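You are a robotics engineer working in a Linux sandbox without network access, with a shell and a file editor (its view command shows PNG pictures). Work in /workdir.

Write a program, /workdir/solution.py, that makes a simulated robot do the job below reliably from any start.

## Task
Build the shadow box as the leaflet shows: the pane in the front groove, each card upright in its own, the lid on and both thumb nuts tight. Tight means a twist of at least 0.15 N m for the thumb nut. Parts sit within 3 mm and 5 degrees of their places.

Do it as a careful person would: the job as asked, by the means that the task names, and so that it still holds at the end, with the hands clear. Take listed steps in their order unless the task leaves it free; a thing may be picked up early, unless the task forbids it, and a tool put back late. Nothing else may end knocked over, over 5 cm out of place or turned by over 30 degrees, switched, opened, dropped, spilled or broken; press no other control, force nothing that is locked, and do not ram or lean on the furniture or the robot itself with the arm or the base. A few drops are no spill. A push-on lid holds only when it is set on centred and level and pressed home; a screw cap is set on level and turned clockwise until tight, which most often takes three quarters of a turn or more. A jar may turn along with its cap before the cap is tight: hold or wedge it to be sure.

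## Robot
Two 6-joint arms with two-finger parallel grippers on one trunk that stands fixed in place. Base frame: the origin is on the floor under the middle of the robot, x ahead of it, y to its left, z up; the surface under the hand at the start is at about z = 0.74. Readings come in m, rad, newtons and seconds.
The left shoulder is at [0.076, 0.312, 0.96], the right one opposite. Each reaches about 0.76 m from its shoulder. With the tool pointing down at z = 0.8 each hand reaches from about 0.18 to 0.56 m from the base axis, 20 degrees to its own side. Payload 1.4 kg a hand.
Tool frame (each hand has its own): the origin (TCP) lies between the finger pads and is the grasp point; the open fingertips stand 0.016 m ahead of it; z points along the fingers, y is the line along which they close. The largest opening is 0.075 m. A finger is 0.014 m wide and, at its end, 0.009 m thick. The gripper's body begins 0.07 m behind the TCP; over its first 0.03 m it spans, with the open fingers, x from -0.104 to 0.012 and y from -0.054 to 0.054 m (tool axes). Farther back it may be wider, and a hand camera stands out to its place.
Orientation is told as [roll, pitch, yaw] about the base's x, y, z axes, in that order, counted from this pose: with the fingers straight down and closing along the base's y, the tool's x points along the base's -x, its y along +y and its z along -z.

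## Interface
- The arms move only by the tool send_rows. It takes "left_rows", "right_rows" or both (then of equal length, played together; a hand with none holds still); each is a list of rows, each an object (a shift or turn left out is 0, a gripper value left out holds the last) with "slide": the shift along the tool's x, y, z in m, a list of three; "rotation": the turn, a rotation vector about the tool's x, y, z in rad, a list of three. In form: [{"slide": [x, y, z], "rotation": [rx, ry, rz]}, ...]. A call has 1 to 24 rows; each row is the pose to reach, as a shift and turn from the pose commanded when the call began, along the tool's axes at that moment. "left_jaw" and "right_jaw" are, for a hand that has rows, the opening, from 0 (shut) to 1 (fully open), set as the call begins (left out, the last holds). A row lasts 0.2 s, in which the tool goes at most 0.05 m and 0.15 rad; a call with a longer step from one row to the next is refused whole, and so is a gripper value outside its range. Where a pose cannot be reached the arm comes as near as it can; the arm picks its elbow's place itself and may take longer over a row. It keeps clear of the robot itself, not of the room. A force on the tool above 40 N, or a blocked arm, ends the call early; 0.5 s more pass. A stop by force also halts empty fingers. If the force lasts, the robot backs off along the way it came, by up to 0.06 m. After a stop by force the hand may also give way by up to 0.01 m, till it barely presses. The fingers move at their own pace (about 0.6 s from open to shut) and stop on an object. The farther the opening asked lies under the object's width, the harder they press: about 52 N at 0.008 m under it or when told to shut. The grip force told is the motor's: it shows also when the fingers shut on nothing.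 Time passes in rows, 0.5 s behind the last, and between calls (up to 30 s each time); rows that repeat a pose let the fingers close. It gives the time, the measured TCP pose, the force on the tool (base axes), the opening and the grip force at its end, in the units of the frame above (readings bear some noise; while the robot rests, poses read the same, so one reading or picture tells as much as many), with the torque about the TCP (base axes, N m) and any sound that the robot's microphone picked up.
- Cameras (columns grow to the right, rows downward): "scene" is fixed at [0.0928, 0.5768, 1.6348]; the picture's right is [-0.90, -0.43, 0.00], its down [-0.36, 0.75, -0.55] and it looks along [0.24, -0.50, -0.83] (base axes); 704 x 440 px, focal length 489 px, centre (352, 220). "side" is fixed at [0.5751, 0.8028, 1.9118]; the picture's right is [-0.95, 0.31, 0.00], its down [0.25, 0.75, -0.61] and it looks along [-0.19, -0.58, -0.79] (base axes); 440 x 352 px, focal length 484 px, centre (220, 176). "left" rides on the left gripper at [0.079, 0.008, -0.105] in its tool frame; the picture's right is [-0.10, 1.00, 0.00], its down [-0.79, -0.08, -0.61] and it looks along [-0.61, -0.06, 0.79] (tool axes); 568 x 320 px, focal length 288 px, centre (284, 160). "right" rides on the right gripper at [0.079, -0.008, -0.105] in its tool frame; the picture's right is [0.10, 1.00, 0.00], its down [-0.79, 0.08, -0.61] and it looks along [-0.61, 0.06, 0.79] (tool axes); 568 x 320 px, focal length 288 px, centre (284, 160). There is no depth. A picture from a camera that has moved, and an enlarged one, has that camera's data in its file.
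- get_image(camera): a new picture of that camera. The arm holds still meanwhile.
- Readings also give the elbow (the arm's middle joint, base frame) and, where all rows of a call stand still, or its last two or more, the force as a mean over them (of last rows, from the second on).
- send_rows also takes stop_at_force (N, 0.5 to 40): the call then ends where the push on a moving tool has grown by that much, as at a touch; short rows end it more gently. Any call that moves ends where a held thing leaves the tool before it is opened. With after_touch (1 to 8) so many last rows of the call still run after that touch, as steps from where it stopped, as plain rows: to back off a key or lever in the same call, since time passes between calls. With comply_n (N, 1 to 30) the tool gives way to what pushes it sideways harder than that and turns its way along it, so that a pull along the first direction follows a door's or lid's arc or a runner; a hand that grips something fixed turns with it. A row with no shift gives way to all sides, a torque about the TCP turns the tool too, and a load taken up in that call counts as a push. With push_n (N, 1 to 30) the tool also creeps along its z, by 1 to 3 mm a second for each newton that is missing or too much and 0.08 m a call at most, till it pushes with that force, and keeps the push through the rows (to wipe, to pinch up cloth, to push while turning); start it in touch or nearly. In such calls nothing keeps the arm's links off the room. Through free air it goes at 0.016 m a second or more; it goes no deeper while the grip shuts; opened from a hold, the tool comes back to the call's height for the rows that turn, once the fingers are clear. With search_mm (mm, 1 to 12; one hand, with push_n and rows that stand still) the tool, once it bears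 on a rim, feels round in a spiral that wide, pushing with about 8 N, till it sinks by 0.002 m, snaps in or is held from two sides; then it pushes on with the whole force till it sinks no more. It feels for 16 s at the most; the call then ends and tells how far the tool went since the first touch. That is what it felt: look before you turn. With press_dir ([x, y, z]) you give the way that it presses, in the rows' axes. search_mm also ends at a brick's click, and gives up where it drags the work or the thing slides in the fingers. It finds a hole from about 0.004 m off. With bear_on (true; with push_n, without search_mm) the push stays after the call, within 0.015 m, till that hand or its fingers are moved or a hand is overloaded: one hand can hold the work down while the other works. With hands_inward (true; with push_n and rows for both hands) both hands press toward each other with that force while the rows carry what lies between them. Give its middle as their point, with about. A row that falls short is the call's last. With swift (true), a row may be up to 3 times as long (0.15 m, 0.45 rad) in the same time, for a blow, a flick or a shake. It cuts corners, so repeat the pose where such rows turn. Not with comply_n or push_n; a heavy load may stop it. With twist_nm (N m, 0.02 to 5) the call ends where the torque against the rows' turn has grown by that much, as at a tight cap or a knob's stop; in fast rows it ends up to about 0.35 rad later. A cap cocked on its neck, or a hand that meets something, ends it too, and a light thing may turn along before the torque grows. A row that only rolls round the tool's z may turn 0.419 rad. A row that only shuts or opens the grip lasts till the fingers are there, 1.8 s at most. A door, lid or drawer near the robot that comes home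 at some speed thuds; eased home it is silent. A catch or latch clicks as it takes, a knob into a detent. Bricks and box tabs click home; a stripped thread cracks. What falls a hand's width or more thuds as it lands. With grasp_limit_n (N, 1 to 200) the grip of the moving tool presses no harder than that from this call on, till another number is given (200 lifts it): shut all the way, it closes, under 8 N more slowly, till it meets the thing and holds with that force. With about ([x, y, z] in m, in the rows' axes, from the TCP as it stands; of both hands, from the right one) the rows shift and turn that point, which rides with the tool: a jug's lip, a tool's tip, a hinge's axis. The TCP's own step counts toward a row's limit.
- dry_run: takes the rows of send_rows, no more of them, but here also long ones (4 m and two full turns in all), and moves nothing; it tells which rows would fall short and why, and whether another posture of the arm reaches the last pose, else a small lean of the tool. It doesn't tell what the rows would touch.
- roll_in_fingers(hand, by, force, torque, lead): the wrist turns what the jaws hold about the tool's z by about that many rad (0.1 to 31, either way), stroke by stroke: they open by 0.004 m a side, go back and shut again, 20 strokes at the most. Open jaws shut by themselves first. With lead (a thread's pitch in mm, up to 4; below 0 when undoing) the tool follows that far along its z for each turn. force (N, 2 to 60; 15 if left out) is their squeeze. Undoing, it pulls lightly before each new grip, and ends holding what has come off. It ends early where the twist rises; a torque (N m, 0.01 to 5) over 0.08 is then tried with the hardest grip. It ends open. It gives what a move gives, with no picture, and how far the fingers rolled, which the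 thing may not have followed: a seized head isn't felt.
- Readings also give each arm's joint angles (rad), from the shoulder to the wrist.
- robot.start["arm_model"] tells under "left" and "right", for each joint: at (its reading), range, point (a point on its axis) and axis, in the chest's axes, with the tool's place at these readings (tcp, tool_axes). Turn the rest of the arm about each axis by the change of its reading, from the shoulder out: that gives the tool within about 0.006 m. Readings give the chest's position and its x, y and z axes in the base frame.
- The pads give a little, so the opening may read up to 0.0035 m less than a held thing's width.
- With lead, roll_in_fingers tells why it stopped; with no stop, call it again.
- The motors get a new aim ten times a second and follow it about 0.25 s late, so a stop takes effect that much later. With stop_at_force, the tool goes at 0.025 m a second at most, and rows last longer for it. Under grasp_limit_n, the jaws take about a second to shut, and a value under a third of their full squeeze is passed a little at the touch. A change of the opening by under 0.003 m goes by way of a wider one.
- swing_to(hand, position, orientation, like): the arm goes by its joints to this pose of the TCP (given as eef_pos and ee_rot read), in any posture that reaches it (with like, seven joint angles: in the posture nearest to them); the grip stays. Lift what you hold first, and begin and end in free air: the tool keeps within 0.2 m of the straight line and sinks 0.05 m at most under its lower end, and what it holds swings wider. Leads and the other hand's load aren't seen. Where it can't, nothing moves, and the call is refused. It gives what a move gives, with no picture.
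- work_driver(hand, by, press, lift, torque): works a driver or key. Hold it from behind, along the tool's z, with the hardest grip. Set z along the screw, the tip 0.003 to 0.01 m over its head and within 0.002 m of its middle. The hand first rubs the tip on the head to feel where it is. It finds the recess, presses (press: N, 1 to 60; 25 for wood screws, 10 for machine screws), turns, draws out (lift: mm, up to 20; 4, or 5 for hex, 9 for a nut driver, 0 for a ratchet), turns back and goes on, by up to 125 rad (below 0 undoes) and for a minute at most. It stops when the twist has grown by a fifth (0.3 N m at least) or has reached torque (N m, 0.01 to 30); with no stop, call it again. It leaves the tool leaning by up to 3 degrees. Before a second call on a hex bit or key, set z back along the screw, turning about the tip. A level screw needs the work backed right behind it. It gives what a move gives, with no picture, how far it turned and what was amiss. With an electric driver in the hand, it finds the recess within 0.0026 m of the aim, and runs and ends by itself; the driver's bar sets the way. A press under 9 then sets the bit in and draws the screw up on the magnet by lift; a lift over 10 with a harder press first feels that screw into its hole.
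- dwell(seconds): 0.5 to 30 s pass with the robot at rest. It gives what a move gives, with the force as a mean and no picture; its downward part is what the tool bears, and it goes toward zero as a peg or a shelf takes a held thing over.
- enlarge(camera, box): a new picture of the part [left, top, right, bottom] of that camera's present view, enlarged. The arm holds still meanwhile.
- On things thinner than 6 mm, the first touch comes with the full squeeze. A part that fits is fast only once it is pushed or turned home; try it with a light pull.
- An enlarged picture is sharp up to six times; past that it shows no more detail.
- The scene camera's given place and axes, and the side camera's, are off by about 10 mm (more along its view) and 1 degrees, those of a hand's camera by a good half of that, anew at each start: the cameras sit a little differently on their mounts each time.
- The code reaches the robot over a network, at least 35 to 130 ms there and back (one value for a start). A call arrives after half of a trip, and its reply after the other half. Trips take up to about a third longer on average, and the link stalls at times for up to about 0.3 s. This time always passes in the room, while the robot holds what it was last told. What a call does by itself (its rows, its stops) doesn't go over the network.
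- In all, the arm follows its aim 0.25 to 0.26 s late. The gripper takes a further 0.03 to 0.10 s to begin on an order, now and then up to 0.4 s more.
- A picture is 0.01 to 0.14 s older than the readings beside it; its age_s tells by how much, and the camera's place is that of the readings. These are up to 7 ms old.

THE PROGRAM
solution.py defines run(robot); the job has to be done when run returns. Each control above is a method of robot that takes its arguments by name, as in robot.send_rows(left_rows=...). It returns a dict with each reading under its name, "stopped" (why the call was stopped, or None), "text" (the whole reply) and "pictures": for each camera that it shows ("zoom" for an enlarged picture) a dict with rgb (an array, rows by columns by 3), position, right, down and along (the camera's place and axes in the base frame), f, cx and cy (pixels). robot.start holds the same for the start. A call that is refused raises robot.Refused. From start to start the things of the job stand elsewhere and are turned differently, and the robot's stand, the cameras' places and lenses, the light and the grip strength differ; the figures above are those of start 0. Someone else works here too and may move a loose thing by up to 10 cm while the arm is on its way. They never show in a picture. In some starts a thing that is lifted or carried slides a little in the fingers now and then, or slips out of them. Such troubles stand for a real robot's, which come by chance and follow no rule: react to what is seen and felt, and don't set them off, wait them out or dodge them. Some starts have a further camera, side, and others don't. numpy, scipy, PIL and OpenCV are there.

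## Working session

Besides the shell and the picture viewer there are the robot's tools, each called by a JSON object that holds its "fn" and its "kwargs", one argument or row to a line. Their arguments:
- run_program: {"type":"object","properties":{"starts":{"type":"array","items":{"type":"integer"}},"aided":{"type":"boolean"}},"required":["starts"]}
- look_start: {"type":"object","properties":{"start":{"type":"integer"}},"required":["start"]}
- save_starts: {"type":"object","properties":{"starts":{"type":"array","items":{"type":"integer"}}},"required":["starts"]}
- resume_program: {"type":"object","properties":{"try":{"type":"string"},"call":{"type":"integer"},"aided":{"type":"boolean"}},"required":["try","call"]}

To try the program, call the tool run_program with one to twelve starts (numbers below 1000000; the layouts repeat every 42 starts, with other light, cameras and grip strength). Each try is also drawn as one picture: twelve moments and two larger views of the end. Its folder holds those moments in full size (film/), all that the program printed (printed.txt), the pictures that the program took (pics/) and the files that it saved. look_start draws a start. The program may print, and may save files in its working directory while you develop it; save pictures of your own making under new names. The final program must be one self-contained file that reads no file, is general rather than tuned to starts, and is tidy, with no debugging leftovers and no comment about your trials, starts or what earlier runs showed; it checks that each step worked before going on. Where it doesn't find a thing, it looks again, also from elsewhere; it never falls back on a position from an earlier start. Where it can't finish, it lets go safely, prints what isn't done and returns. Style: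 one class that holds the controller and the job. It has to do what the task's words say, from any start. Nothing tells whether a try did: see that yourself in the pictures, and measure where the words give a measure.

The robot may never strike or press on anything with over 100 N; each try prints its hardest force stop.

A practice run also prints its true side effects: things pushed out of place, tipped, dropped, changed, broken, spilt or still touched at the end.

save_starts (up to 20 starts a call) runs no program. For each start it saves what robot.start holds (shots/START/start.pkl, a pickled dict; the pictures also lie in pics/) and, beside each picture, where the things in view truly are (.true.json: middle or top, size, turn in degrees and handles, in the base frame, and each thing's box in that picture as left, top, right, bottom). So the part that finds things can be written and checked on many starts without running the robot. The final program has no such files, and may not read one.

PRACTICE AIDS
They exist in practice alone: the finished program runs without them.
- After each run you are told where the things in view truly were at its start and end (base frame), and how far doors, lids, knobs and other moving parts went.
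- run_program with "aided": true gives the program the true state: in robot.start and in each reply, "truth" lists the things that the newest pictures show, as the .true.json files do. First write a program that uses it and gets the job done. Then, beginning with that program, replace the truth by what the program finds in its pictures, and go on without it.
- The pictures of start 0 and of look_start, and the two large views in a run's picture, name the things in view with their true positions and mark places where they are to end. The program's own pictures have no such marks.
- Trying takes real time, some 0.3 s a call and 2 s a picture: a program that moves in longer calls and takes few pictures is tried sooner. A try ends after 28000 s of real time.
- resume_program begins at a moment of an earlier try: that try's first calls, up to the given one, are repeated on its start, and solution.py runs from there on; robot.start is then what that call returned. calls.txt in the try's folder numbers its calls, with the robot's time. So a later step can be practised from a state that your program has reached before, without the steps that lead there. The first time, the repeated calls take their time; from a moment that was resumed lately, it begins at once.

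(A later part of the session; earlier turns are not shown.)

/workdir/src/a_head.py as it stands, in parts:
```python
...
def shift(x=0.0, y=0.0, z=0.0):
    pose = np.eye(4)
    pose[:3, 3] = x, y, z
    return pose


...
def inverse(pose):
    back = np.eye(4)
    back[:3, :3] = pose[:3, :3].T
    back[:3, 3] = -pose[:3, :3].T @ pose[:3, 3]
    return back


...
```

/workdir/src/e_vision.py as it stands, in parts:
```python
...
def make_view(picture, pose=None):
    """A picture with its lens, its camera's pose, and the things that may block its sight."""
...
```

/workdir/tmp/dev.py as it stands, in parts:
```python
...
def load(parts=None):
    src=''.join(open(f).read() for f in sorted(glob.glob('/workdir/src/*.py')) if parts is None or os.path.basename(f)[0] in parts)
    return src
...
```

```bash
cd /workdir && cat tmp/kin.py tmp/base.py tmp/dev.py tmp/dims.py; cat solution.py | tail -60
```

```text
import numpy as np
LO=np.array([-2.583,-1.536,0.035,-1.536,0.035,-2.059]);HI=np.array([3.019,2.059,3.054,1.536,3.107,2.059])
def Rx(a): c,s=np.cos(a),np.sin(a); return np.array([[1,0,0],[0,c,-s],[0,s,c]])
def Ry(a): c,s=np.cos(a),np.sin(a); return np.array([[c,0,s],[0,1,0],[-s,0,c]])
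def Rz(a): c,s=np.cos(a),np.sin(a); return np.array([[c,-s,0],[s,c,0],[0,0,1]])
L1=0.264;L2=np.hypot(0.06,0.245);B2=np.arctan2(0.06,0.245);L3=0.074
OFF=np.array([0.044,0,0.1663])
def fk(h,q):
    sg=-1 if h=='left' else 1
    Z=Rz(sg*q[0]);p=np.array([0.06,-sg*0.3,0.96])+Z@[0.02,0,0]
    p=p+Z@Ry(q[1])@[0,0,L1]+Z@Ry(q[1]+q[2])@[-0.06,0,0.245]
    A=Z@Ry(q[1]+q[2]+q[3]);p=p+A@[0,0,L3]
    R=A@Rx(sg*(q[4]-np.pi/2))@Rz(sg*q[5])
    return p+R@OFF,R
def ik(h,p,R):
    """returns q, margin (rad; reach shortfall counted 10 rad/m)"""
    sg=-1 if h=='left' else 1
    W=p-R@OFF-np.array([0.06,-sg*0.3,0.96])
    psi=np.arctan2(W[1],W[0]);M=Rz(-psi)@R;t=M[:,2]
    th=np.arctan2(t[0],t[2])%(2*np.pi)
    a=np.arcsin(np.clip(-t[1],-1,1))
    N=Rx(-a)@Ry(-th)@M;q6=sg*np.arctan2(N[1,0],N[0,0])
    r=np.hypot(W[0],W[1])-0.02-L3*np.sin(th);z=W[2]-L3*np.cos(th)
    d=np.hypot(r,z);c=(d*d-L1*L1-L2*L2)/(2*L1*L2)
    e=np.arccos(np.clip(c,-1,1))
    q2=np.arctan2(r,z)-np.arctan2(L2*np.sin(e),L1+L2*np.cos(e))
    q=np.array([sg*psi,q2,e+B2,th-q2-e-B2,np.pi/2+sg*a,q6])
    return q,min((q-LO).min(),(HI-q).min(),(L1+L2-d)*10)
if __name__=='__main__':
    p,R=fk('left',[-0.66375,0.06859,1.67831,1.38963,1.57848,-0.65729]);print(p,R,ik('left',p,R))
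    p,R=fk('right',[0.71419,0.19722,1.43466,1.505,1.56591,0.71122]);print(p,R,ik('right',p,R))
import numpy as np
LO=np.array([-2.583,-1.536,0.035,-1.536,0.035,-2.059]);HI=np.array([3.019,2.059,3.054,1.536,3.107,2.059])
def Rx(a): c,s=np.cos(a),np.sin(a); return np.array([[1,0,0],[0,c,-s],[0,s,c]])
def Ry(a): c,s=np.cos(a),np.sin(a); return np.array([[c,0,s],[0,1,0],[-s,0,c]])
def Rz(a): c,s=np.cos(a),np.sin(a); return np.array([[c,-s,0],[s,c,0],[0,0,1]])
L1=0.264;L2=np.hypot(0.06,0.245);B2=np.arctan2(0.06,0.245);L3=0.074
OFF=np.array([0.044,0,0.1663])
def fk(h,q):
    sg=-1 if h=='left' else 1
    Z=Rz(sg*q[0]);p=np.array([0.06,-sg*0.3,0.96])+Z@[0.02,0,0]
    p=p+Z@Ry(q[1])@[0,0,L1]+Z@Ry(q[1]+q[2])@[-0.06,0,0.245]
    A=Z@Ry(q[1]+q[2]+q[3]);p=p+A@[0,0,L3]
    R=A@Rx(sg*(q[4]-np.pi/2))@Rz(sg*q[5])
    return p+R@OFF,R
def ik(h,p,R):
    """returns q, margin (rad; reach shortfall counted 10 rad/m)"""
    sg=-1 if h=='left' else 1
    W=p-R@OFF-np.array([0.06,-sg*0.3,0.96])
    psi=np.arctan2(W[1],W[0]);M=Rz(-psi)@R;t=M[:,2]
    th=np.arctan2(t[0],t[2])%(2*np.pi)
    a=np.arcsin(np.clip(-t[1],-1,1))
    N=Rx(-a)@Ry(-th)@M;q6=sg*np.arctan2(N[1,0],N[0,0])
    r=np.hypot(W[0],W[1])-0.02-L3*np.sin(th);z=W[2]-L3*np.cos(th)
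    d=np.hypot(r,z);c=(d*d-L1*L1-L2*L2)/(2*L1*L2)
    e=np.arccos(np.clip(c,-1,1))
    q2=np.arctan2(r,z)-np.arctan2(L2*np.sin(e),L1+L2*np.cos(e))
    q=np.array([sg*psi,q2,e+B2,th-q2-e-B2,np.pi/2+sg*a,q6])
    return q,min((q-LO).min(),(HI-q).min(),(L1+L2-d)*10)
import pickle
from scipy.spatial.transform import Rotation as Rot
np.set_printoptions(precision=4,suppress=True,linewidth=170)
D0=np.diag([-1.,1,-1])
def rv(R): return Rot.from_matrix(R).as_rotvec()
def ex(v): return Rot.from_rotvec(v).as_matrix()
class Ctl:
    def __init__(s,robot):
        s.robot=robot; s.r=robot.start; s.log=[]; s.n=0
        s.cmd={h:s.pose(h) for h in ('left','right')}
        s.truth={}
        s.note(robot.start,'start')
    def note(s,r,tag):
        for t in r.get('truth',[]) if not isinstance(r.get('truth'),dict) else r['truth']['things']:
            s.truth[t['name']]=t
        if r.get('pictures'): s.n+=len(r['pictures']) if tag!='start' else 0
        e={k:v for k,v in r.items() if k!='pictures'}; e['tag']=tag; e['cmd']=dict(s.cmd); e['pics']={c:{k:v for k,v in p.items() if k!='rgb'} for c,p in r.get('pictures',{}).items()}
        s.log.append(e)
    def save(s): pickle.dump(s.log,open('log.pkl','wb'))
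    def q(s,h): return np.delete(np.array(s.r[h+'_joint angles']),2)
    def pose(s,h):
        return np.array(s.r[h+'_eef_pos']),Rot.from_euler('xyz',s.r[h+'_ee_rot']).as_matrix()@D0
    def rows(s,h,poses,jaw=None,**kw):
        for i in range(0,len(poses),24):
            p0,R0=s.cmd[h]
            a={h+'_rows':[{'slide':(R0.T@(p-p0)).tolist(),'rotation':rv(R0.T@R).tolist()} for p,R in poses[i:i+24]]}
            if jaw is not None: a[h+'_jaw']=jaw
            s.r=s.robot.send_rows(**a,**kw); s.cmd[h]=poses[i:i+24][-1]; s.note(s.r,'rows')
            if s.r['stopped']:
                print('STOP',s.r['stopped']); s.cmd[h]=s.pose(h); break
        return s.r
    def line(s,h,p,R,step=0.03,astep=0.1,hold=0,**kw):
        p0,R0=s.cmd[h]; w=rv(R0.T@R); p=np.array(p,float)
        n=int(max(np.linalg.norm(p-p0)/step,np.linalg.norm(w)/astep))+1
        return s.rows(h,[(p0+(p-p0)*k/n,R0@ex(w*k/n)) for k in range(1,n+1)]+[(p,R)]*hold,**kw)
    def joint(s,h,p,R,**kw):
        q0=ik(h,*s.cmd[h])[0]; q1,m=ik(h,np.array(p,float),R)
        if m<0: print('unreachable',m)
        n=1
        while True:
            P=[s.cmd[h]]+[fk(h,q0+(q1-q0)*k/n) for k in range(1,n+1)]
            if all(np.linalg.norm(a[0]-b[0])<0.04 and np.linalg.norm(rv(a[1].T@b[1]))<0.13 for a,b in zip(P,P[1:])): break
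            n+=1
        return s.rows(h,P[1:],**kw)
    def show(s,h,tag=''):
        p,R=s.pose(h); pc,Rc=s.cmd[h]
        print(tag,h,'t',s.r['t'],'p',p,'dp mm',np.round((p-pc)*1e3,1),'dr deg',np.round(np.degrees(rv(R@Rc.T)),2),'dq',np.round(np.degrees(s.q(h)-ik(h,pc,Rc)[0]),2),'F',s.r[h+'_ft_force'],'T',s.r[h+'_wrist_torque'],'w',s.r[h+'_grip_width'],s.r[h+'_finger_force'])
    def pic(s,c,box=None):
        r=s.robot.get_image(camera=c) if box is None else s.robot.enlarge(camera=c,box=box)
        s.note(r,'pic'); return list(r['pictures'].values())[0]
import cv2
def mosaic(c,cam,name,k=3,rows=(0,1),cols=None):
    base=c.pic(cam); H,W=base['rgb'].shape[:2]
    out=cv2.resize(base['rgb'],None,fx=k,fy=k,interpolation=cv2.INTER_CUBIC)
    for i in rows:
        for j in (cols or range(k)):
            z=c.pic(cam,[W*j/k,H*i/k,W*(j+1)/k,H*(i+1)/k]); m=base['f']*k/z['f']
            A=np.array([[m,0,base['cx']*k-m*z['cx']+(m-1)/2],[0,m,base['cy']*k-m*z['cy']+(m-1)/2]])
            w=cv2.warpAffine(z['rgb'],A,(W*k,H*k),flags=cv2.INTER_CUBIC,borderMode=cv2.BORDER_REPLICATE); mk=cv2.warpAffine(np.full((H,W),255,np.uint8),A,(W*k,H*k))>100
            out[mk]=w[mk]
    cv2.imwrite(name+'.png',out[:,:,::-1]); d={a:b for a,b in base.items() if a!='rgb'}
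    d.update(f=base['f']*k,cx=base['cx']*k,cy=base['cy']*k,r={a:b for a,b in c.r.items() if a!='pictures'}); pickle.dump(d,open(name+'.pkl','wb'))
def T(c,n):
    t=c.truth[n]; return n,t['centre'],t['yaw'],t.get('tilt')
def settle(c,h,p,R,n=3):
    for i in range(n):
        pm,Rm=c.pose(h); pc,Rc=c.cmd[h]
        c.line(h,pc+np.array(p)-pm,R@Rm.T@Rc)
import sys,os,pickle,json,glob
sys.path.insert(0,'/workdir/tmp')
def load(parts=None):
    src=''.join(open(f).read() for f in sorted(glob.glob('/workdir/src/*.py')) if parts is None or os.path.basename(f)[0] in parts)
    return src
import numpy as np, cv2
np.set_printoptions(precision=4,suppress=True,linewidth=170)
def loadpic(path):
    if os.path.exists(path+'.pkl'): d=pickle.load(open(path+'.pkl','rb'))
    else: d=json.load(open(path+'.json'))
    d['rgb']=cv2.imread(path+'.png')[:,:,::-1].copy(); return d
def draw(G,view,items,k=1,img=None):
    im=np.clip(view.image if img is None else img,0,255).astype(np.uint8)[:,:,::-1]
    im=cv2.resize(im,None,fx=k,fy=k,interpolation=cv2.INTER_CUBIC)
    for shape,pose in items:
        e=G['visible_edges'](view,shape,pose,5000)
        for p,o in zip(e.pixels,e.outline):
            cv2.circle(im,tuple(int(round(x*16)) for x in ((p+0.5)*k-0.5)),14,(0,255,0) if o else (255,0,255),-1,cv2.LINE_AA,4)
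    return im
from dev import *
exec(load('ace'))
G=globals()
def box(P):
    g=SimpleNamespace(**P); s=[]
    ys=[g.y0-g.pt*k for k in range(8)]
    lims=[(ys[0]+g.w/2,g.yb)]+[(ys[k+1]+g.w/2,ys[k]-g.w/2) for k in range(7)]+[(-56,ys[7]-g.w/2)]
    for a,b in lims:
        s.append(np.vstack([block((g.xr,g.xw),(a,b),(g.zf,g.Hr-g.c)),block((g.xr,g.xi),(a+g.cw,max(b-g.cw,a+g.cw+0.6)),(g.Hr,))]))
    s.append(np.vstack([block((g.xw,89),(-56,56),(g.zf,g.H-g.c)),block((g.xi,89),(-56,56),(g.H,))]))
    s.append(np.vstack([ring(g.rs,g.H,g.xs,12),ring(g.rs,g.S-g.sc,g.xs,12),ring(g.rs-g.sc,g.S,g.xs,12)]))
    return mirrored(s)+[block((-89,89),(-56,56),(0,g.zf)),block((-g.xi,g.xi),(g.yb,56),(g.zf,g.H)),block((-g.xr,g.xr),(-56,g.ys),(g.zf,g.zs))],[]
PB=dict(H=117.5,xi=74,xw=71,xr=65,yb=50.4,zf=16,y0=42,pt=12,w=4,c=4.7,cw=2.6,Hr=117,ys=-50.7,zs=22,xs=80.8,S=135,rs=3,sc=1)
def lid(P):
    g=SimpleNamespace(**P)
    return mirrored([block((g.xi,89),(-56,56),(0,g.t))])+[block((-g.xi,g.xi),(s*g.yi,s*56),(0,g.t)) for s in(-1,1)]+[block((-g.hx,g.hx),(-g.hy,g.hy),(g.t,g.hz))],hole_rim(g.xh,g.t,g.rh)+hole_rim(-g.xh,g.t,g.rh)
PL=dict(xi=66,yi=49,t=6,hx=8,hy=52,hz=26,xh=81,rh=4)
def holder(P):
    g=SimpleNamespace(**P)
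    return [block((-45,45),(-90,90),(0,g.t))]+[block((-g.x,g.x),(y+s*g.a,y+s*g.b),(g.t,g.h)) for y in(-72,-24,24,72) for s in(-1,1)],[]
PH=dict(t=6,x=45,a=2,b=8,h=28)
def refine(build,P,obs,free,name,colour=None,rounds=3):
    from scipy.optimize import least_squares
    for it in range(rounds):
        so,ri=build(P); sh=make_shape(so,colour,ri,2.0)
        V=np.vstack(so+[np.array([r[0] for r in ri])] if ri else so)
        # displacement of each sample per parameter from its edge's two ends
        ed=[e for s_ in so for e in facets(s_)[1]]+list(ri)
        A=np.array([e[0] for e in ed]);B=np.array([e[1] for e in ed])
        dV=[]
        for k in free:
            so2,ri2=build({**P,k:P[k]+0.01}); dV.append((np.vstack(so2+[np.array([r[0] for r in ri2])] if ri else so2)-V)/0.01)
        dV=np.array(dV); near=lambda X:np.linalg.norm(X[:,None]-V[None],axis=2).argmin(1)
        ia,ib=near(A),near(B)
        data=[]
        for o in obs:
            v=o['view']; r=fit([v],sh,o['pose'],[.05]*3+[.2]*3,o.pop('reach',(4,3,2))); o['pose']=r.pose
            e=visible_edges(v,sh,r.pose,3000); off,cl=edge_candidates(v,sh,e,4 if it==0 else 3)
            m=cl/(1+(off/2.5)**2); b=m.argmax(1); ok=m.max(1)>0.4; off=off[np.arange(len(b)),b]
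            X=e.points/MM; t=np.clip(((X[:,None]-A)*(B-A)).sum(2)/((B-A)**2).sum(1),0,1); j=np.linalg.norm(X[:,None]-A-t[...,None]*(B-A),axis=2).argmin(1); t=t[np.arange(len(j)),j][:,None]
            D=dV[:,ia[j]]*(1-t)+dV[:,ib[j]]*t
            data.append((v,r.pose,e.points[ok],D[:,ok],(e.pixels+off[:,None]*e.normal)[ok],e.normal[ok])); o['r']=r
        def res(x):
            out=[x[:len(free)]*0.3]
            for i,(v,T,X,D,U,N) in enumerate(data):
                out.append(((project(v,apply(T@step_pose(x[len(free)+6*i:][:6]*1e-3),X+np.tensordot(x[:len(free)],D,1)*MM))-U)*N).sum(1))
            return np.concatenate(out)
        s=least_squares(res,np.zeros(len(free)+6*len(obs)),loss='cauchy',f_scale=0.6)
        for k,d in zip(free,s.x): P[k]+=d
        for i,o in enumerate(obs): o['pose']=o['pose']@step_pose(s.x[len(free)+6*i:][:6]*1e-3)
        print(name,{k:round(float(P[k]),2) for k in free},[round(o['r'].share,2) for o in obs],np.median(abs(s.fun)))
    for i,o in enumerate(obs):
        cv2.imwrite(f'tmp/{name}{i}.png',draw(G,o['view'],[(sh,o['pose'])]))
        print('  err',np.round((o['pose'][:3,3]-o['true'][:3,3])*1e3,1),np.round(np.degrees(step_between(o['true'],o['pose'])[3:]),1))
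def pnp(i,true,pts):
    v=make_view(loadpic(f'runs/005_start19/v{i}'))
    from scipy.optimize import least_squares
    X=np.array([p[:3] for p in pts])*MM;U=np.array([p[3:] for p in pts])
    s=least_squares(lambda x:np.r_[(project(v,apply(true@step_pose(x),X))-U).ravel(),x*20],np.zeros(6))
    return dict(view=v,pose=true@step_pose(s.x),true=true,reach=(8,6,4,3))

def coarse(path,true,build,P,rng=30):
    v=make_view(loadpic(path)); so,ri=build(P); sh=make_shape(so,None,ri,3.0); best=None
    for dx in np.arange(-rng,rng+1,5)*MM:
        for dy in np.arange(-rng,rng+1,5)*MM:
            T=shift(*(v.pose[:3,:3]@[dx,dy,0]))@true; e=visible_edges(v,sh,true,300) if best is None else e
            e.pixels=project(v,apply(T,e.points)); o,c=edge_candidates(v,sh,e,6); sc=(c/(1+(o/4)**2)).max(1).mean()
            if best is None or sc>best[0]: best=(sc,T)
    return dict(view=v,pose=best[1],true=true,reach=(10,8,6,4,3))
if __name__=='__main__':
    TB=standing(.326,-.064,np.pi/2)
    PB.update(H=117,xi=73.6,xr=64.7,xs=80.3,S=134)
    obs=[pnp(0,TB,[(-89,56,117,496,41),(89,56,117,1253,112),(-89,-56,117,555,440),(89,56,0,1130,14),(65,-56,22,1006,329)]),
         pnp(1,TB,[(89,56,117,1083,470),(74,56,117,1094,421),(65,-56,112,639,350),(65,50,16,1020,228),(65,-44,16,735,211)]),
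         pnp(4,TB,[(-89,-56,117,1399,561),(-89,-56,0,1219,274),(-89,56,0,1612,243),(-74,-56,117,1381,608)]),
         pnp(5,TB,[(89,-56,0,336,294),(89,-56,117,110,488),(74,-56,117,50,496)])]
    obs+=[coarse(f'runs/002_start0/pics/00{i}_zoom',standing(.474,.015,128*DEG),box,PB) for i in (2,6)]
    refine(box,PB,obs,[k for k in PB if k not in('xw',)],'box')
    TL=standing(.32,.207,-95*DEG); PL.update(hy=46,xh=80.3)
    obs=[pnp(6,TL,[(89,-56,6,704,363),(89,56,6,1037,359),(66,-56,6,695,300),(66,56,6,1044,294),(-17,-56,6,650,0)][:4]),
         pnp(5,TL,[(89,56,6,571,224),(-89,56,6,1116,189),(80,0,6,556,31),(-80,0,6,1107,-4)]),
         pnp(0,TL,[(89,56,6,1278,301),(89,-56,6,1436,3),(80,0,6,1369,172),(-89,56,6,1660,363)]),
         pnp(1,TL,[(89,56,6,746,468),(89,-56,6,1005,498),(80,0,6,875,501),(-89,56,6,724,727),(-89,-56,6,927,745)])]
    refine(lid,PL,obs,list(PL),'lid',rounds=4)
    TH=standing(.527,.136,-97*DEG); TR=standing(.514,-.255,-99*DEG)
    obs=[pnp(6,TH,[(-45,-90,6,1304,76),(45,-90,6,1231,366),(-45,-74,28,1408,93),(45,-74,28,1306,403)]),
         pnp(0,TR,[(45,-90,6,326,333),(-45,-90,6,541,376),(45,-74,28,303,395),(-45,-74,28,525,434)]),
         pnp(4,TR,[(-45,-80,28,1032,180),(-45,-64,28,968,176),(-45,-32,28,837,167),(-45,16,28,637,155),(-45,64,28,437,141)])]
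    refine(holder,PH,obs,list(PH),'hol',rounds=4)
    def line(s,h,p,R,step=0.03,astep=0.1,hold=0,**kw):
        p0,R0=s.cmd[h]; w=rv(R0.T@R); p=np.array(p,float)
        n=int(max(np.linalg.norm(p-p0)/step,np.linalg.norm(w)/astep))+1
        return s.rows(h,[(p0+(p-p0)*k/n,R0@ex(w*k/n)) for k in range(1,n+1)]+[(p,R)]*hold,**kw)
    def joint(s,h,p,R,**kw):
        q0=ik(h,*s.cmd[h])[0]; q1,m=ik(h,np.array(p,float),R)
        if m<0: print('unreachable',m)
        n=1
        while True:
            P=[s.cmd[h]]+[fk(h,q0+(q1-q0)*k/n) for k in range(1,n+1)]
            if all(np.linalg.norm(a[0]-b[0])<0.04 and np.linalg.norm(rv(a[1].T@b[1]))<0.13 for a,b in zip(P,P[1:])): break
            n+=1
        return s.rows(h,P[1:],**kw)
    def show(s,h,tag=''):
        p,R=s.pose(h); pc,Rc=s.cmd[h]
        print(tag,h,'t',s.r['t'],'p',p,'dp mm',np.round((p-pc)*1e3,1),'dr deg',np.round(np.degrees(rv(R@Rc.T)),2),'dq',np.round(np.degrees(s.q(h)-ik(h,pc,Rc)[0]),2),'F',s.r[h+'_ft_force'],'T',s.r[h+'_wrist_torque'],'w',s.r[h+'_grip_width'],s.r[h+'_finger_force'])
    def pic(s,c,box=None):
        r=s.robot.get_image(camera=c) if box is None else s.robot.enlarge(camera=c,box=box)
        s.note(r,'pic'); return list(r['pictures'].values())[0]
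import cv2
def mosaic(c,cam,name,k=3,rows=(0,1),cols=None):
    base=c.pic(cam); H,W=base['rgb'].shape[:2]
    out=cv2.resize(base['rgb'],None,fx=k,fy=k,interpolation=cv2.INTER_CUBIC)
    for i in rows:
        for j in (cols or range(k)):
            z=c.pic(cam,[W*j/k,H*i/k,W*(j+1)/k,H*(i+1)/k]); m=base['f']*k/z['f']
            A=np.array([[m,0,base['cx']*k-m*z['cx']+(m-1)/2],[0,m,base['cy']*k-m*z['cy']+(m-1)/2]])
            w=cv2.warpAffine(z['rgb'],A,(W*k,H*k),flags=cv2.INTER_CUBIC,borderMode=cv2.BORDER_REPLICATE); mk=cv2.warpAffine(np.full((H,W),255,np.uint8),A,(W*k,H*k))>100
            out[mk]=w[mk]
    cv2.imwrite(name+'.png',out[:,:,::-1]); d={a:b for a,b in base.items() if a!='rgb'}
    d.update(f=base['f']*k,cx=base['cx']*k,cy=base['cy']*k,r={a:b for a,b in c.r.items() if a!='pictures'}); pickle.dump(d,open(name+'.pkl','wb'))
def T(c,n):
    t=c.truth[n]; return n,t['centre'],t['yaw'],t.get('tilt')
def settle(c,h,p,R,n=3):
    for i in range(n):
        pm,Rm=c.pose(h); pc,Rc=c.cmd[h]
        c.line(h,pc+np.array(p)-pm,R@Rm.T@Rc)
import time
def run(robot):
    t0=time.time()
    c=Ctl(robot); c.pic('scene')
    t=c.truth['box frame']; y0=np.radians(t['yaw']); c0=np.array(t['centre'][:2])
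    c1=c0+[-0.06,0]; y1=y0+np.clip(np.round(y0/np.pi)*np.pi-y0,-0.7,0.7)
    def g(u,s,phi,f,z):
        y=y0+(y1-y0)*u; p=Rz(y)@[s,0.053,0]+np.r_[c0+(c1-c0)*u,z]
        return p,Rz(y+f)@D0@Ry(phi)
    best=max(((min(min(ik(h,*g(u,s,phi,f,z))[1] for u in (0,.5,1) for z in (0.85,0.9)),0.4)-abs(s)*3-abs(phi)*0.2,h,s,phi,f) for h in ('left','right') for s in (-0.03,0,0.03) for phi in (-.4,-.2,0,.2,.4) for f in (0,np.pi)))
    print(best); _,h,s,phi,f=best
    o='left' if h=='right' else 'right'
    c.joint(o,[0.25,0.4 if o=='left' else -0.4,1.0],D0)
    c.joint(h,*g(0,s,phi,f,0.91),jaw=0.5); settle(c,h,*g(0,s,phi,f,0.91),n=1); c.show(h)
    c.line(h,*g(0,s,phi,f,0.848)); c.show(h)
    c.line(h,*c.cmd[h],jaw=0,hold=3); c.show(h,'grip')
    c.line(h,*g(0,s,phi,f,0.862),step=0.005,hold=3); c.show(h,'lift'); c.pic('scene'); print(T(c,'box frame'))
    c.rows(h,[g(u,s,phi,f,0.862) for u in np.linspace(0,1,20)]); c.show(h,'turn'); c.pic('scene'); print(T(c,'box frame'),c1,np.degrees(y1))
    c.line(h,*g(1,s,phi,f,0.848),step=0.005); c.show(h,'down')
    c.line(h,*c.cmd[h],jaw=0.5,hold=3)
    c.line(h,*g(1,s,phi,f,0.92)); c.pic('scene'); print(T(c,'box frame'))
    print('real',time.time()-t0)
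    c.save()
```

View /workdir/start0/pics/000_scene.png

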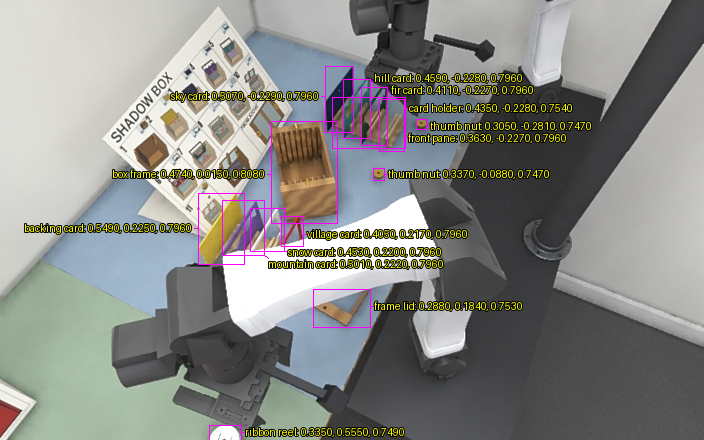

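View /workdir/runs/005_start19/v0.png

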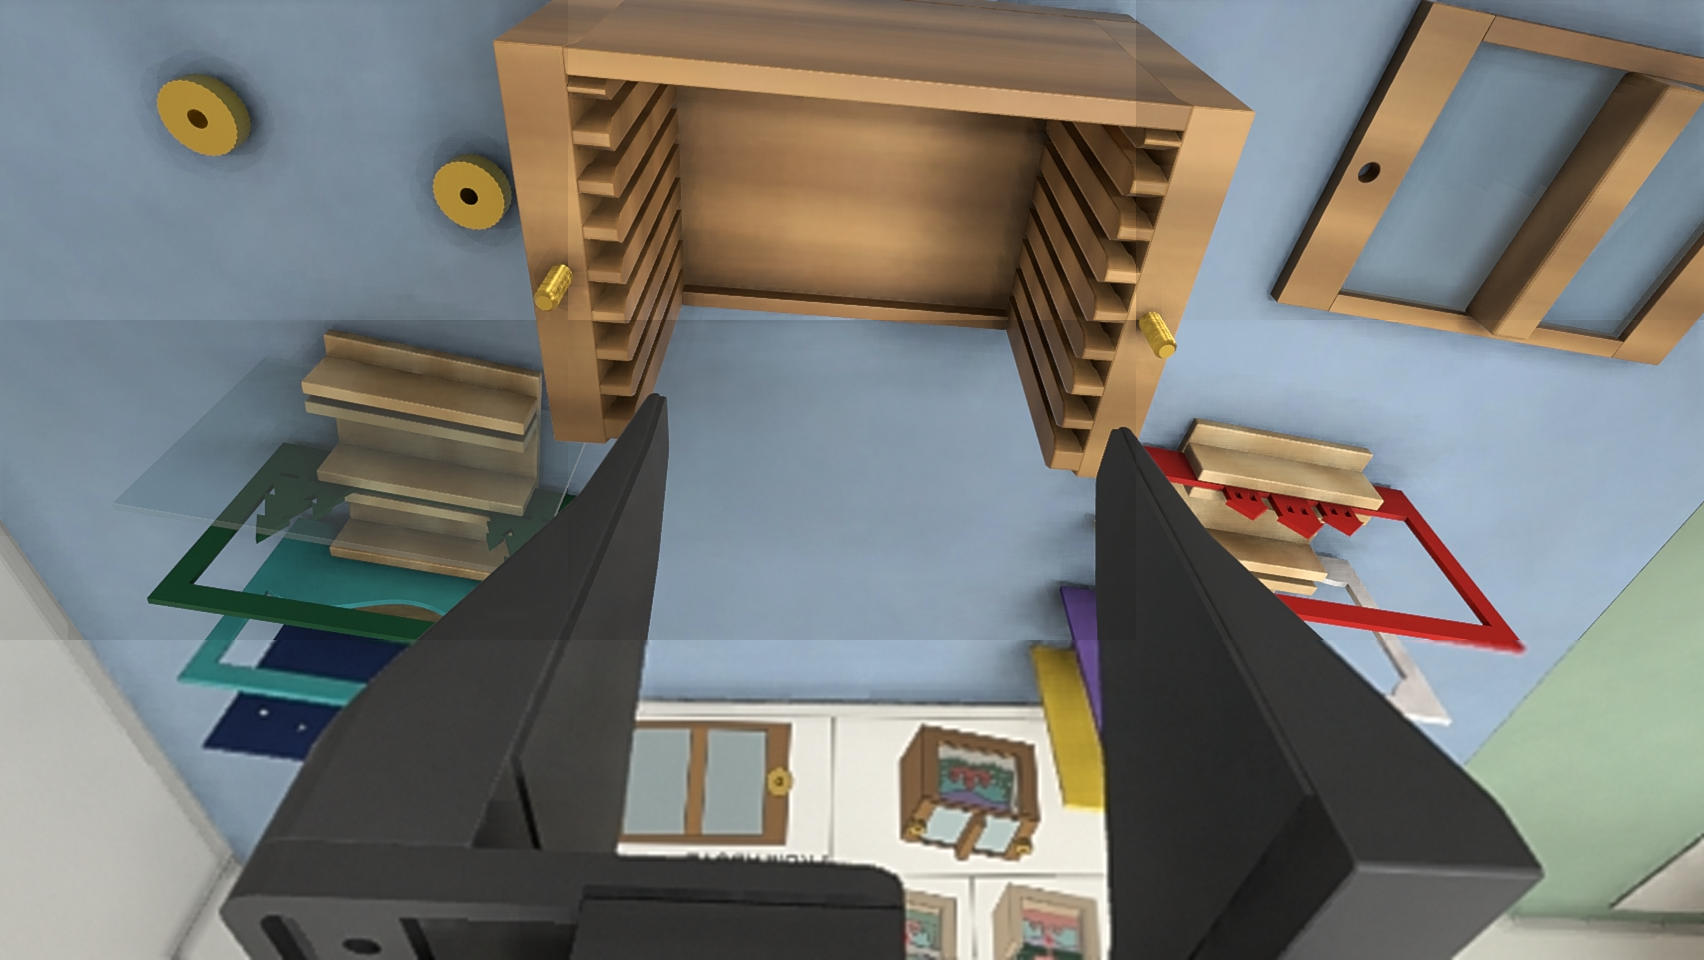

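View /workdir/runs/005_start19/v9.png

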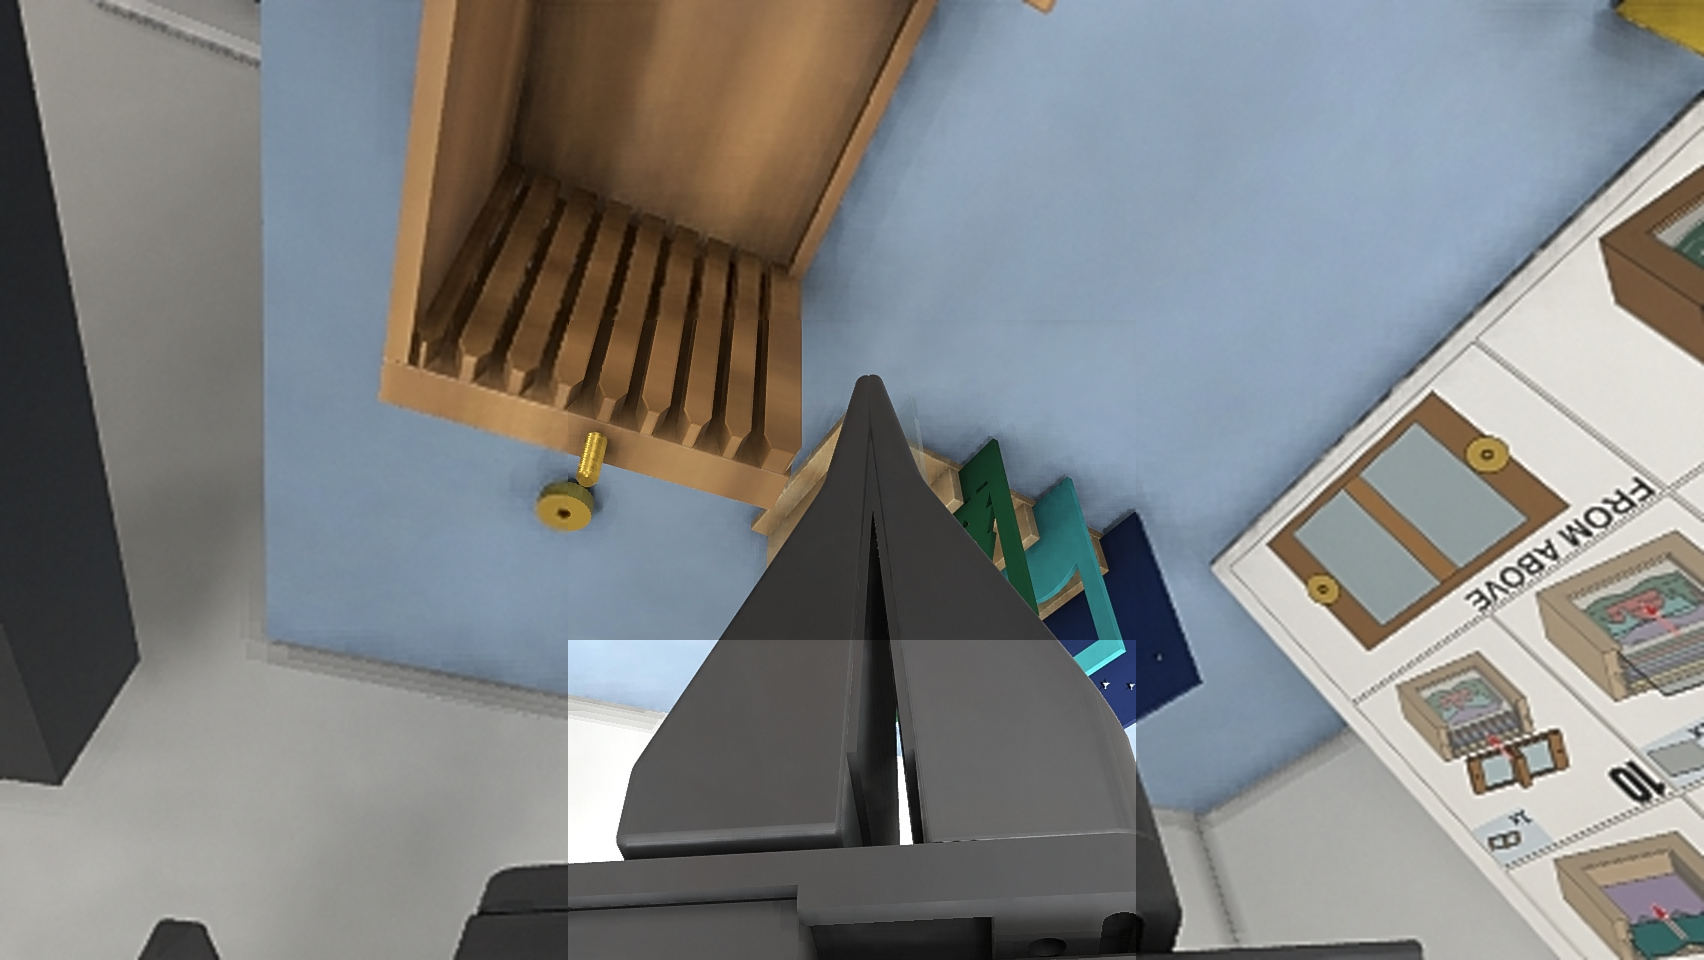

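View /workdir/runs/006_start19/pics/040_left.png

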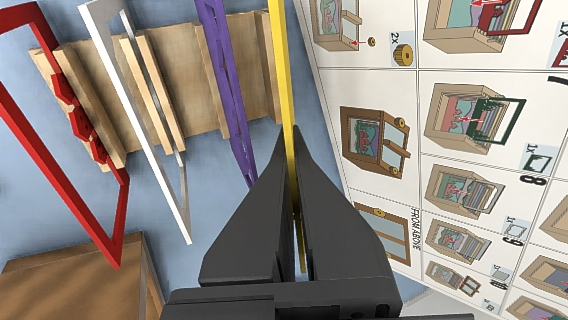

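```bash
cd /workdir && ls shots/3 shots/3/pics && cat > tmp/sheet.py <<'E'
from dev import *
exec(load('ace'))
ims=[]
for s in range(20):
    d=pickle.load(open(f'shots/{s}/start.pkl','rb'))
    for h in ('left','right'):
        p=d['pictures'][h]
        T=shift(*d[h+'_eef_pos']); T[:3,:3]=Rotation.from_euler('xyz',d[h+'_ee_rot']).as_matrix(); T=T@DOWN
        v=make_view(p); M=inverse(T)@v.pose
        if s<7: print(s,h,p['rgb'].shape,round(p['f'],1),p['cx'],p['cy'],np.round(M[:3,3]*1e3,1),np.round(M[:3,2],3),np.round(M[:3,0],3),d[h+'_eef_pos'],d[h+'_ee_rot'])
    ims.append(cv2.resize(d['pictures']['right']['rgb'],(454,256),interpolation=cv2.INTER_AREA))
cv2.imwrite('tmp/a.png',np.vstack([np.hstack(ims[i*4:i*4+4]) for i in range(5)])[:,:,::-1])
E
python tmp/sheet.py; cat shots/3/pics/*right.true.json | head -c 900
```

```text
shots/3:
pics
start.pkl

shots/3/pics:
000_left.json
000_left.png
000_left.true.json
000_right.json
000_right.png
000_right.true.json
000_scene.json
000_scene.png
000_scene.true.json
000_side.json
000_side.png
000_side.true.json
0 left (320, 568, 3) 287.9 284.0 160.0 [  79.1    7.3 -104.5] [-0.61  -0.059  0.791] [-0.095  0.995  0.001] [0.2443, 0.4799, 0.9994] [0.009, 0.0, 0.007]
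0 right (320, 568, 3) 287.9 284.0 160.0 [  79.    -8.3 -104.5] [-0.61  0.06  0.79] [0.099 0.995 0.001] [0.2581, -0.0892, 1.0234] [0.007, 0.0, 0.004]
1 left (320, 568, 3) 287.9 284.0 160.0 [  79.4    7.6 -104.4] [-0.608 -0.06   0.792] [-0.099  0.995 -0.   ] [0.3127, 0.1208, 0.9995] [0.002, -0.007, -0.003]
1 right (320, 568, 3) 287.9 284.0 160.0 [  79.3   -8.9 -104. ] [-0.609  0.061  0.791] [ 0.098  0.995 -0.002] [0.2999, -0.1486, 0.9994] [-0.004, -0.003, 0.007]
2 left (320, 568, 3) 287.9 284.0 160.0 [  79.1    8.  -104.4] [-0.608 -0.059  0.792] [-0.095  0.995  0.001] [0.292, 0.411, 0.9981] [0.009, 0.005, 0.005]
2 right (320, 568, 3) 287.9 284.0 160.0 [  79.4   -7.2 -104.3] [-0.607  0.061  0.792] [ 0.099  0.995 -0.   ] [0.2638, -0.2043, 1.0346] [0.007, -0.002, 0.003]
3 left (320, 568, 3) 287.9 284.0 160.0 [  79.8    7.7 -104.3] [-0.609 -0.058  0.791] [-0.096  0.995 -0.001] [0.2869, 0.423, 0.9975] [0.007, 0.0, 0.005]
3 right (320, 568, 3) 287.9 284.0 160.0 [  80.2   -7.9 -104. ] [-0.61   0.061  0.79 ] [ 0.099  0.995 -0.   ] [0.3117, -0.2423, 0.9994] [0.005, -0.001, 0.005]
4 left (320, 568, 3) 287.9 284.0 160.0 [  79.5    7.3 -104.5] [-0.609 -0.059  0.791] [-0.098  0.995 -0.002] [0.2534, 0.4704, 0.9996] [0.01, 0.002, 0.005]
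4 right (320, 568, 3) 287.9 284.0 160.0 [  79.7   -8.7 -104.2] [-0.61  0.06  0.79] [ 0.098  0.995 -0.   ] [0.2463, -0.1205, 1.0317] [0.0, -0.003, 0.005]
5 left (320, 568, 3) 287.9 284.0 160.0 [  79.5    8.1 -104.4] [-0.61  -0.058  0.791] [-0.096  0.995 -0.001] [0.2785, 0.4347, 0.9988] [0.009, -0.002, 0.005]
5 right (320, 568, 3) 287.9 284.0 160.0 [  80.    -7.7 -104.1] [-0.61   0.061  0.79 ] [ 0.098  0.995 -0.001] [0.3231, -0.2276, 0.9996] [0.005, -0.005, 0.005]
6 left (320, 568, 3) 287.9 284.0 160.0 [  78.9    8.2 -104.5] [-0.609 -0.058  0.791] [-0.096  0.995 -0.001] [0.2587, 0.4668, 0.9993] [0.009, 0.002, 0.005]
6 right (320, 568, 3) 287.9 284.0 160.0 [  79.6   -6.9 -104.3] [-0.609  0.061  0.791] [ 0.098  0.995 -0.001] [0.2574, -0.0918, 0.9998] [0.007, 0.0, 0.005]
{"time_s": 0.0, "things": [{"name": "box frame", "centre": [0.556, -0.142, 0.808], "size": [0.178, 0.112, 0.136], "yaw": -8.0, "tilt": 0, "foot_top_z": [0.74, 0.876], "box": [272, 136, 362, 285]}, {"name": "front pane", "centre": [0.412, -0.344, 0.796], "size": [0.14, 0.003, 0.1], "yaw": -106.0, "tilt": 0, "foot_top_z": [0.746, 0.846], "box": [88, 78, 237, 160]}, {"name": "snow card", "centre": [0.488, 0.087, 0.796], "size": [0.14, 0.003, 0.1], "yaw": -86.0, "tilt": 0, "foot_top_z": [0.746, 0.846], "box": [420, 161, 549, 209]}, {"name": "fir card", "centre": [0.458, -0.357, 0.796], "size": [0.14, 0.003, 0.1], "yaw": -106.0, "tilt": 0, "foot_top_z": [0.746, 0.846], "box": [88, 110, 227, 191]}, {"name": "village card", "centre": [0.44, 0.083, 0.796], "size": [0.14, 0.003, 0.1], "yaw": -86.0, "tilt": 0, "foot_top_z": [0.746, 0.846], "box": [431, 136, 568, 183]}, {"name": "hill card", "centr
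```

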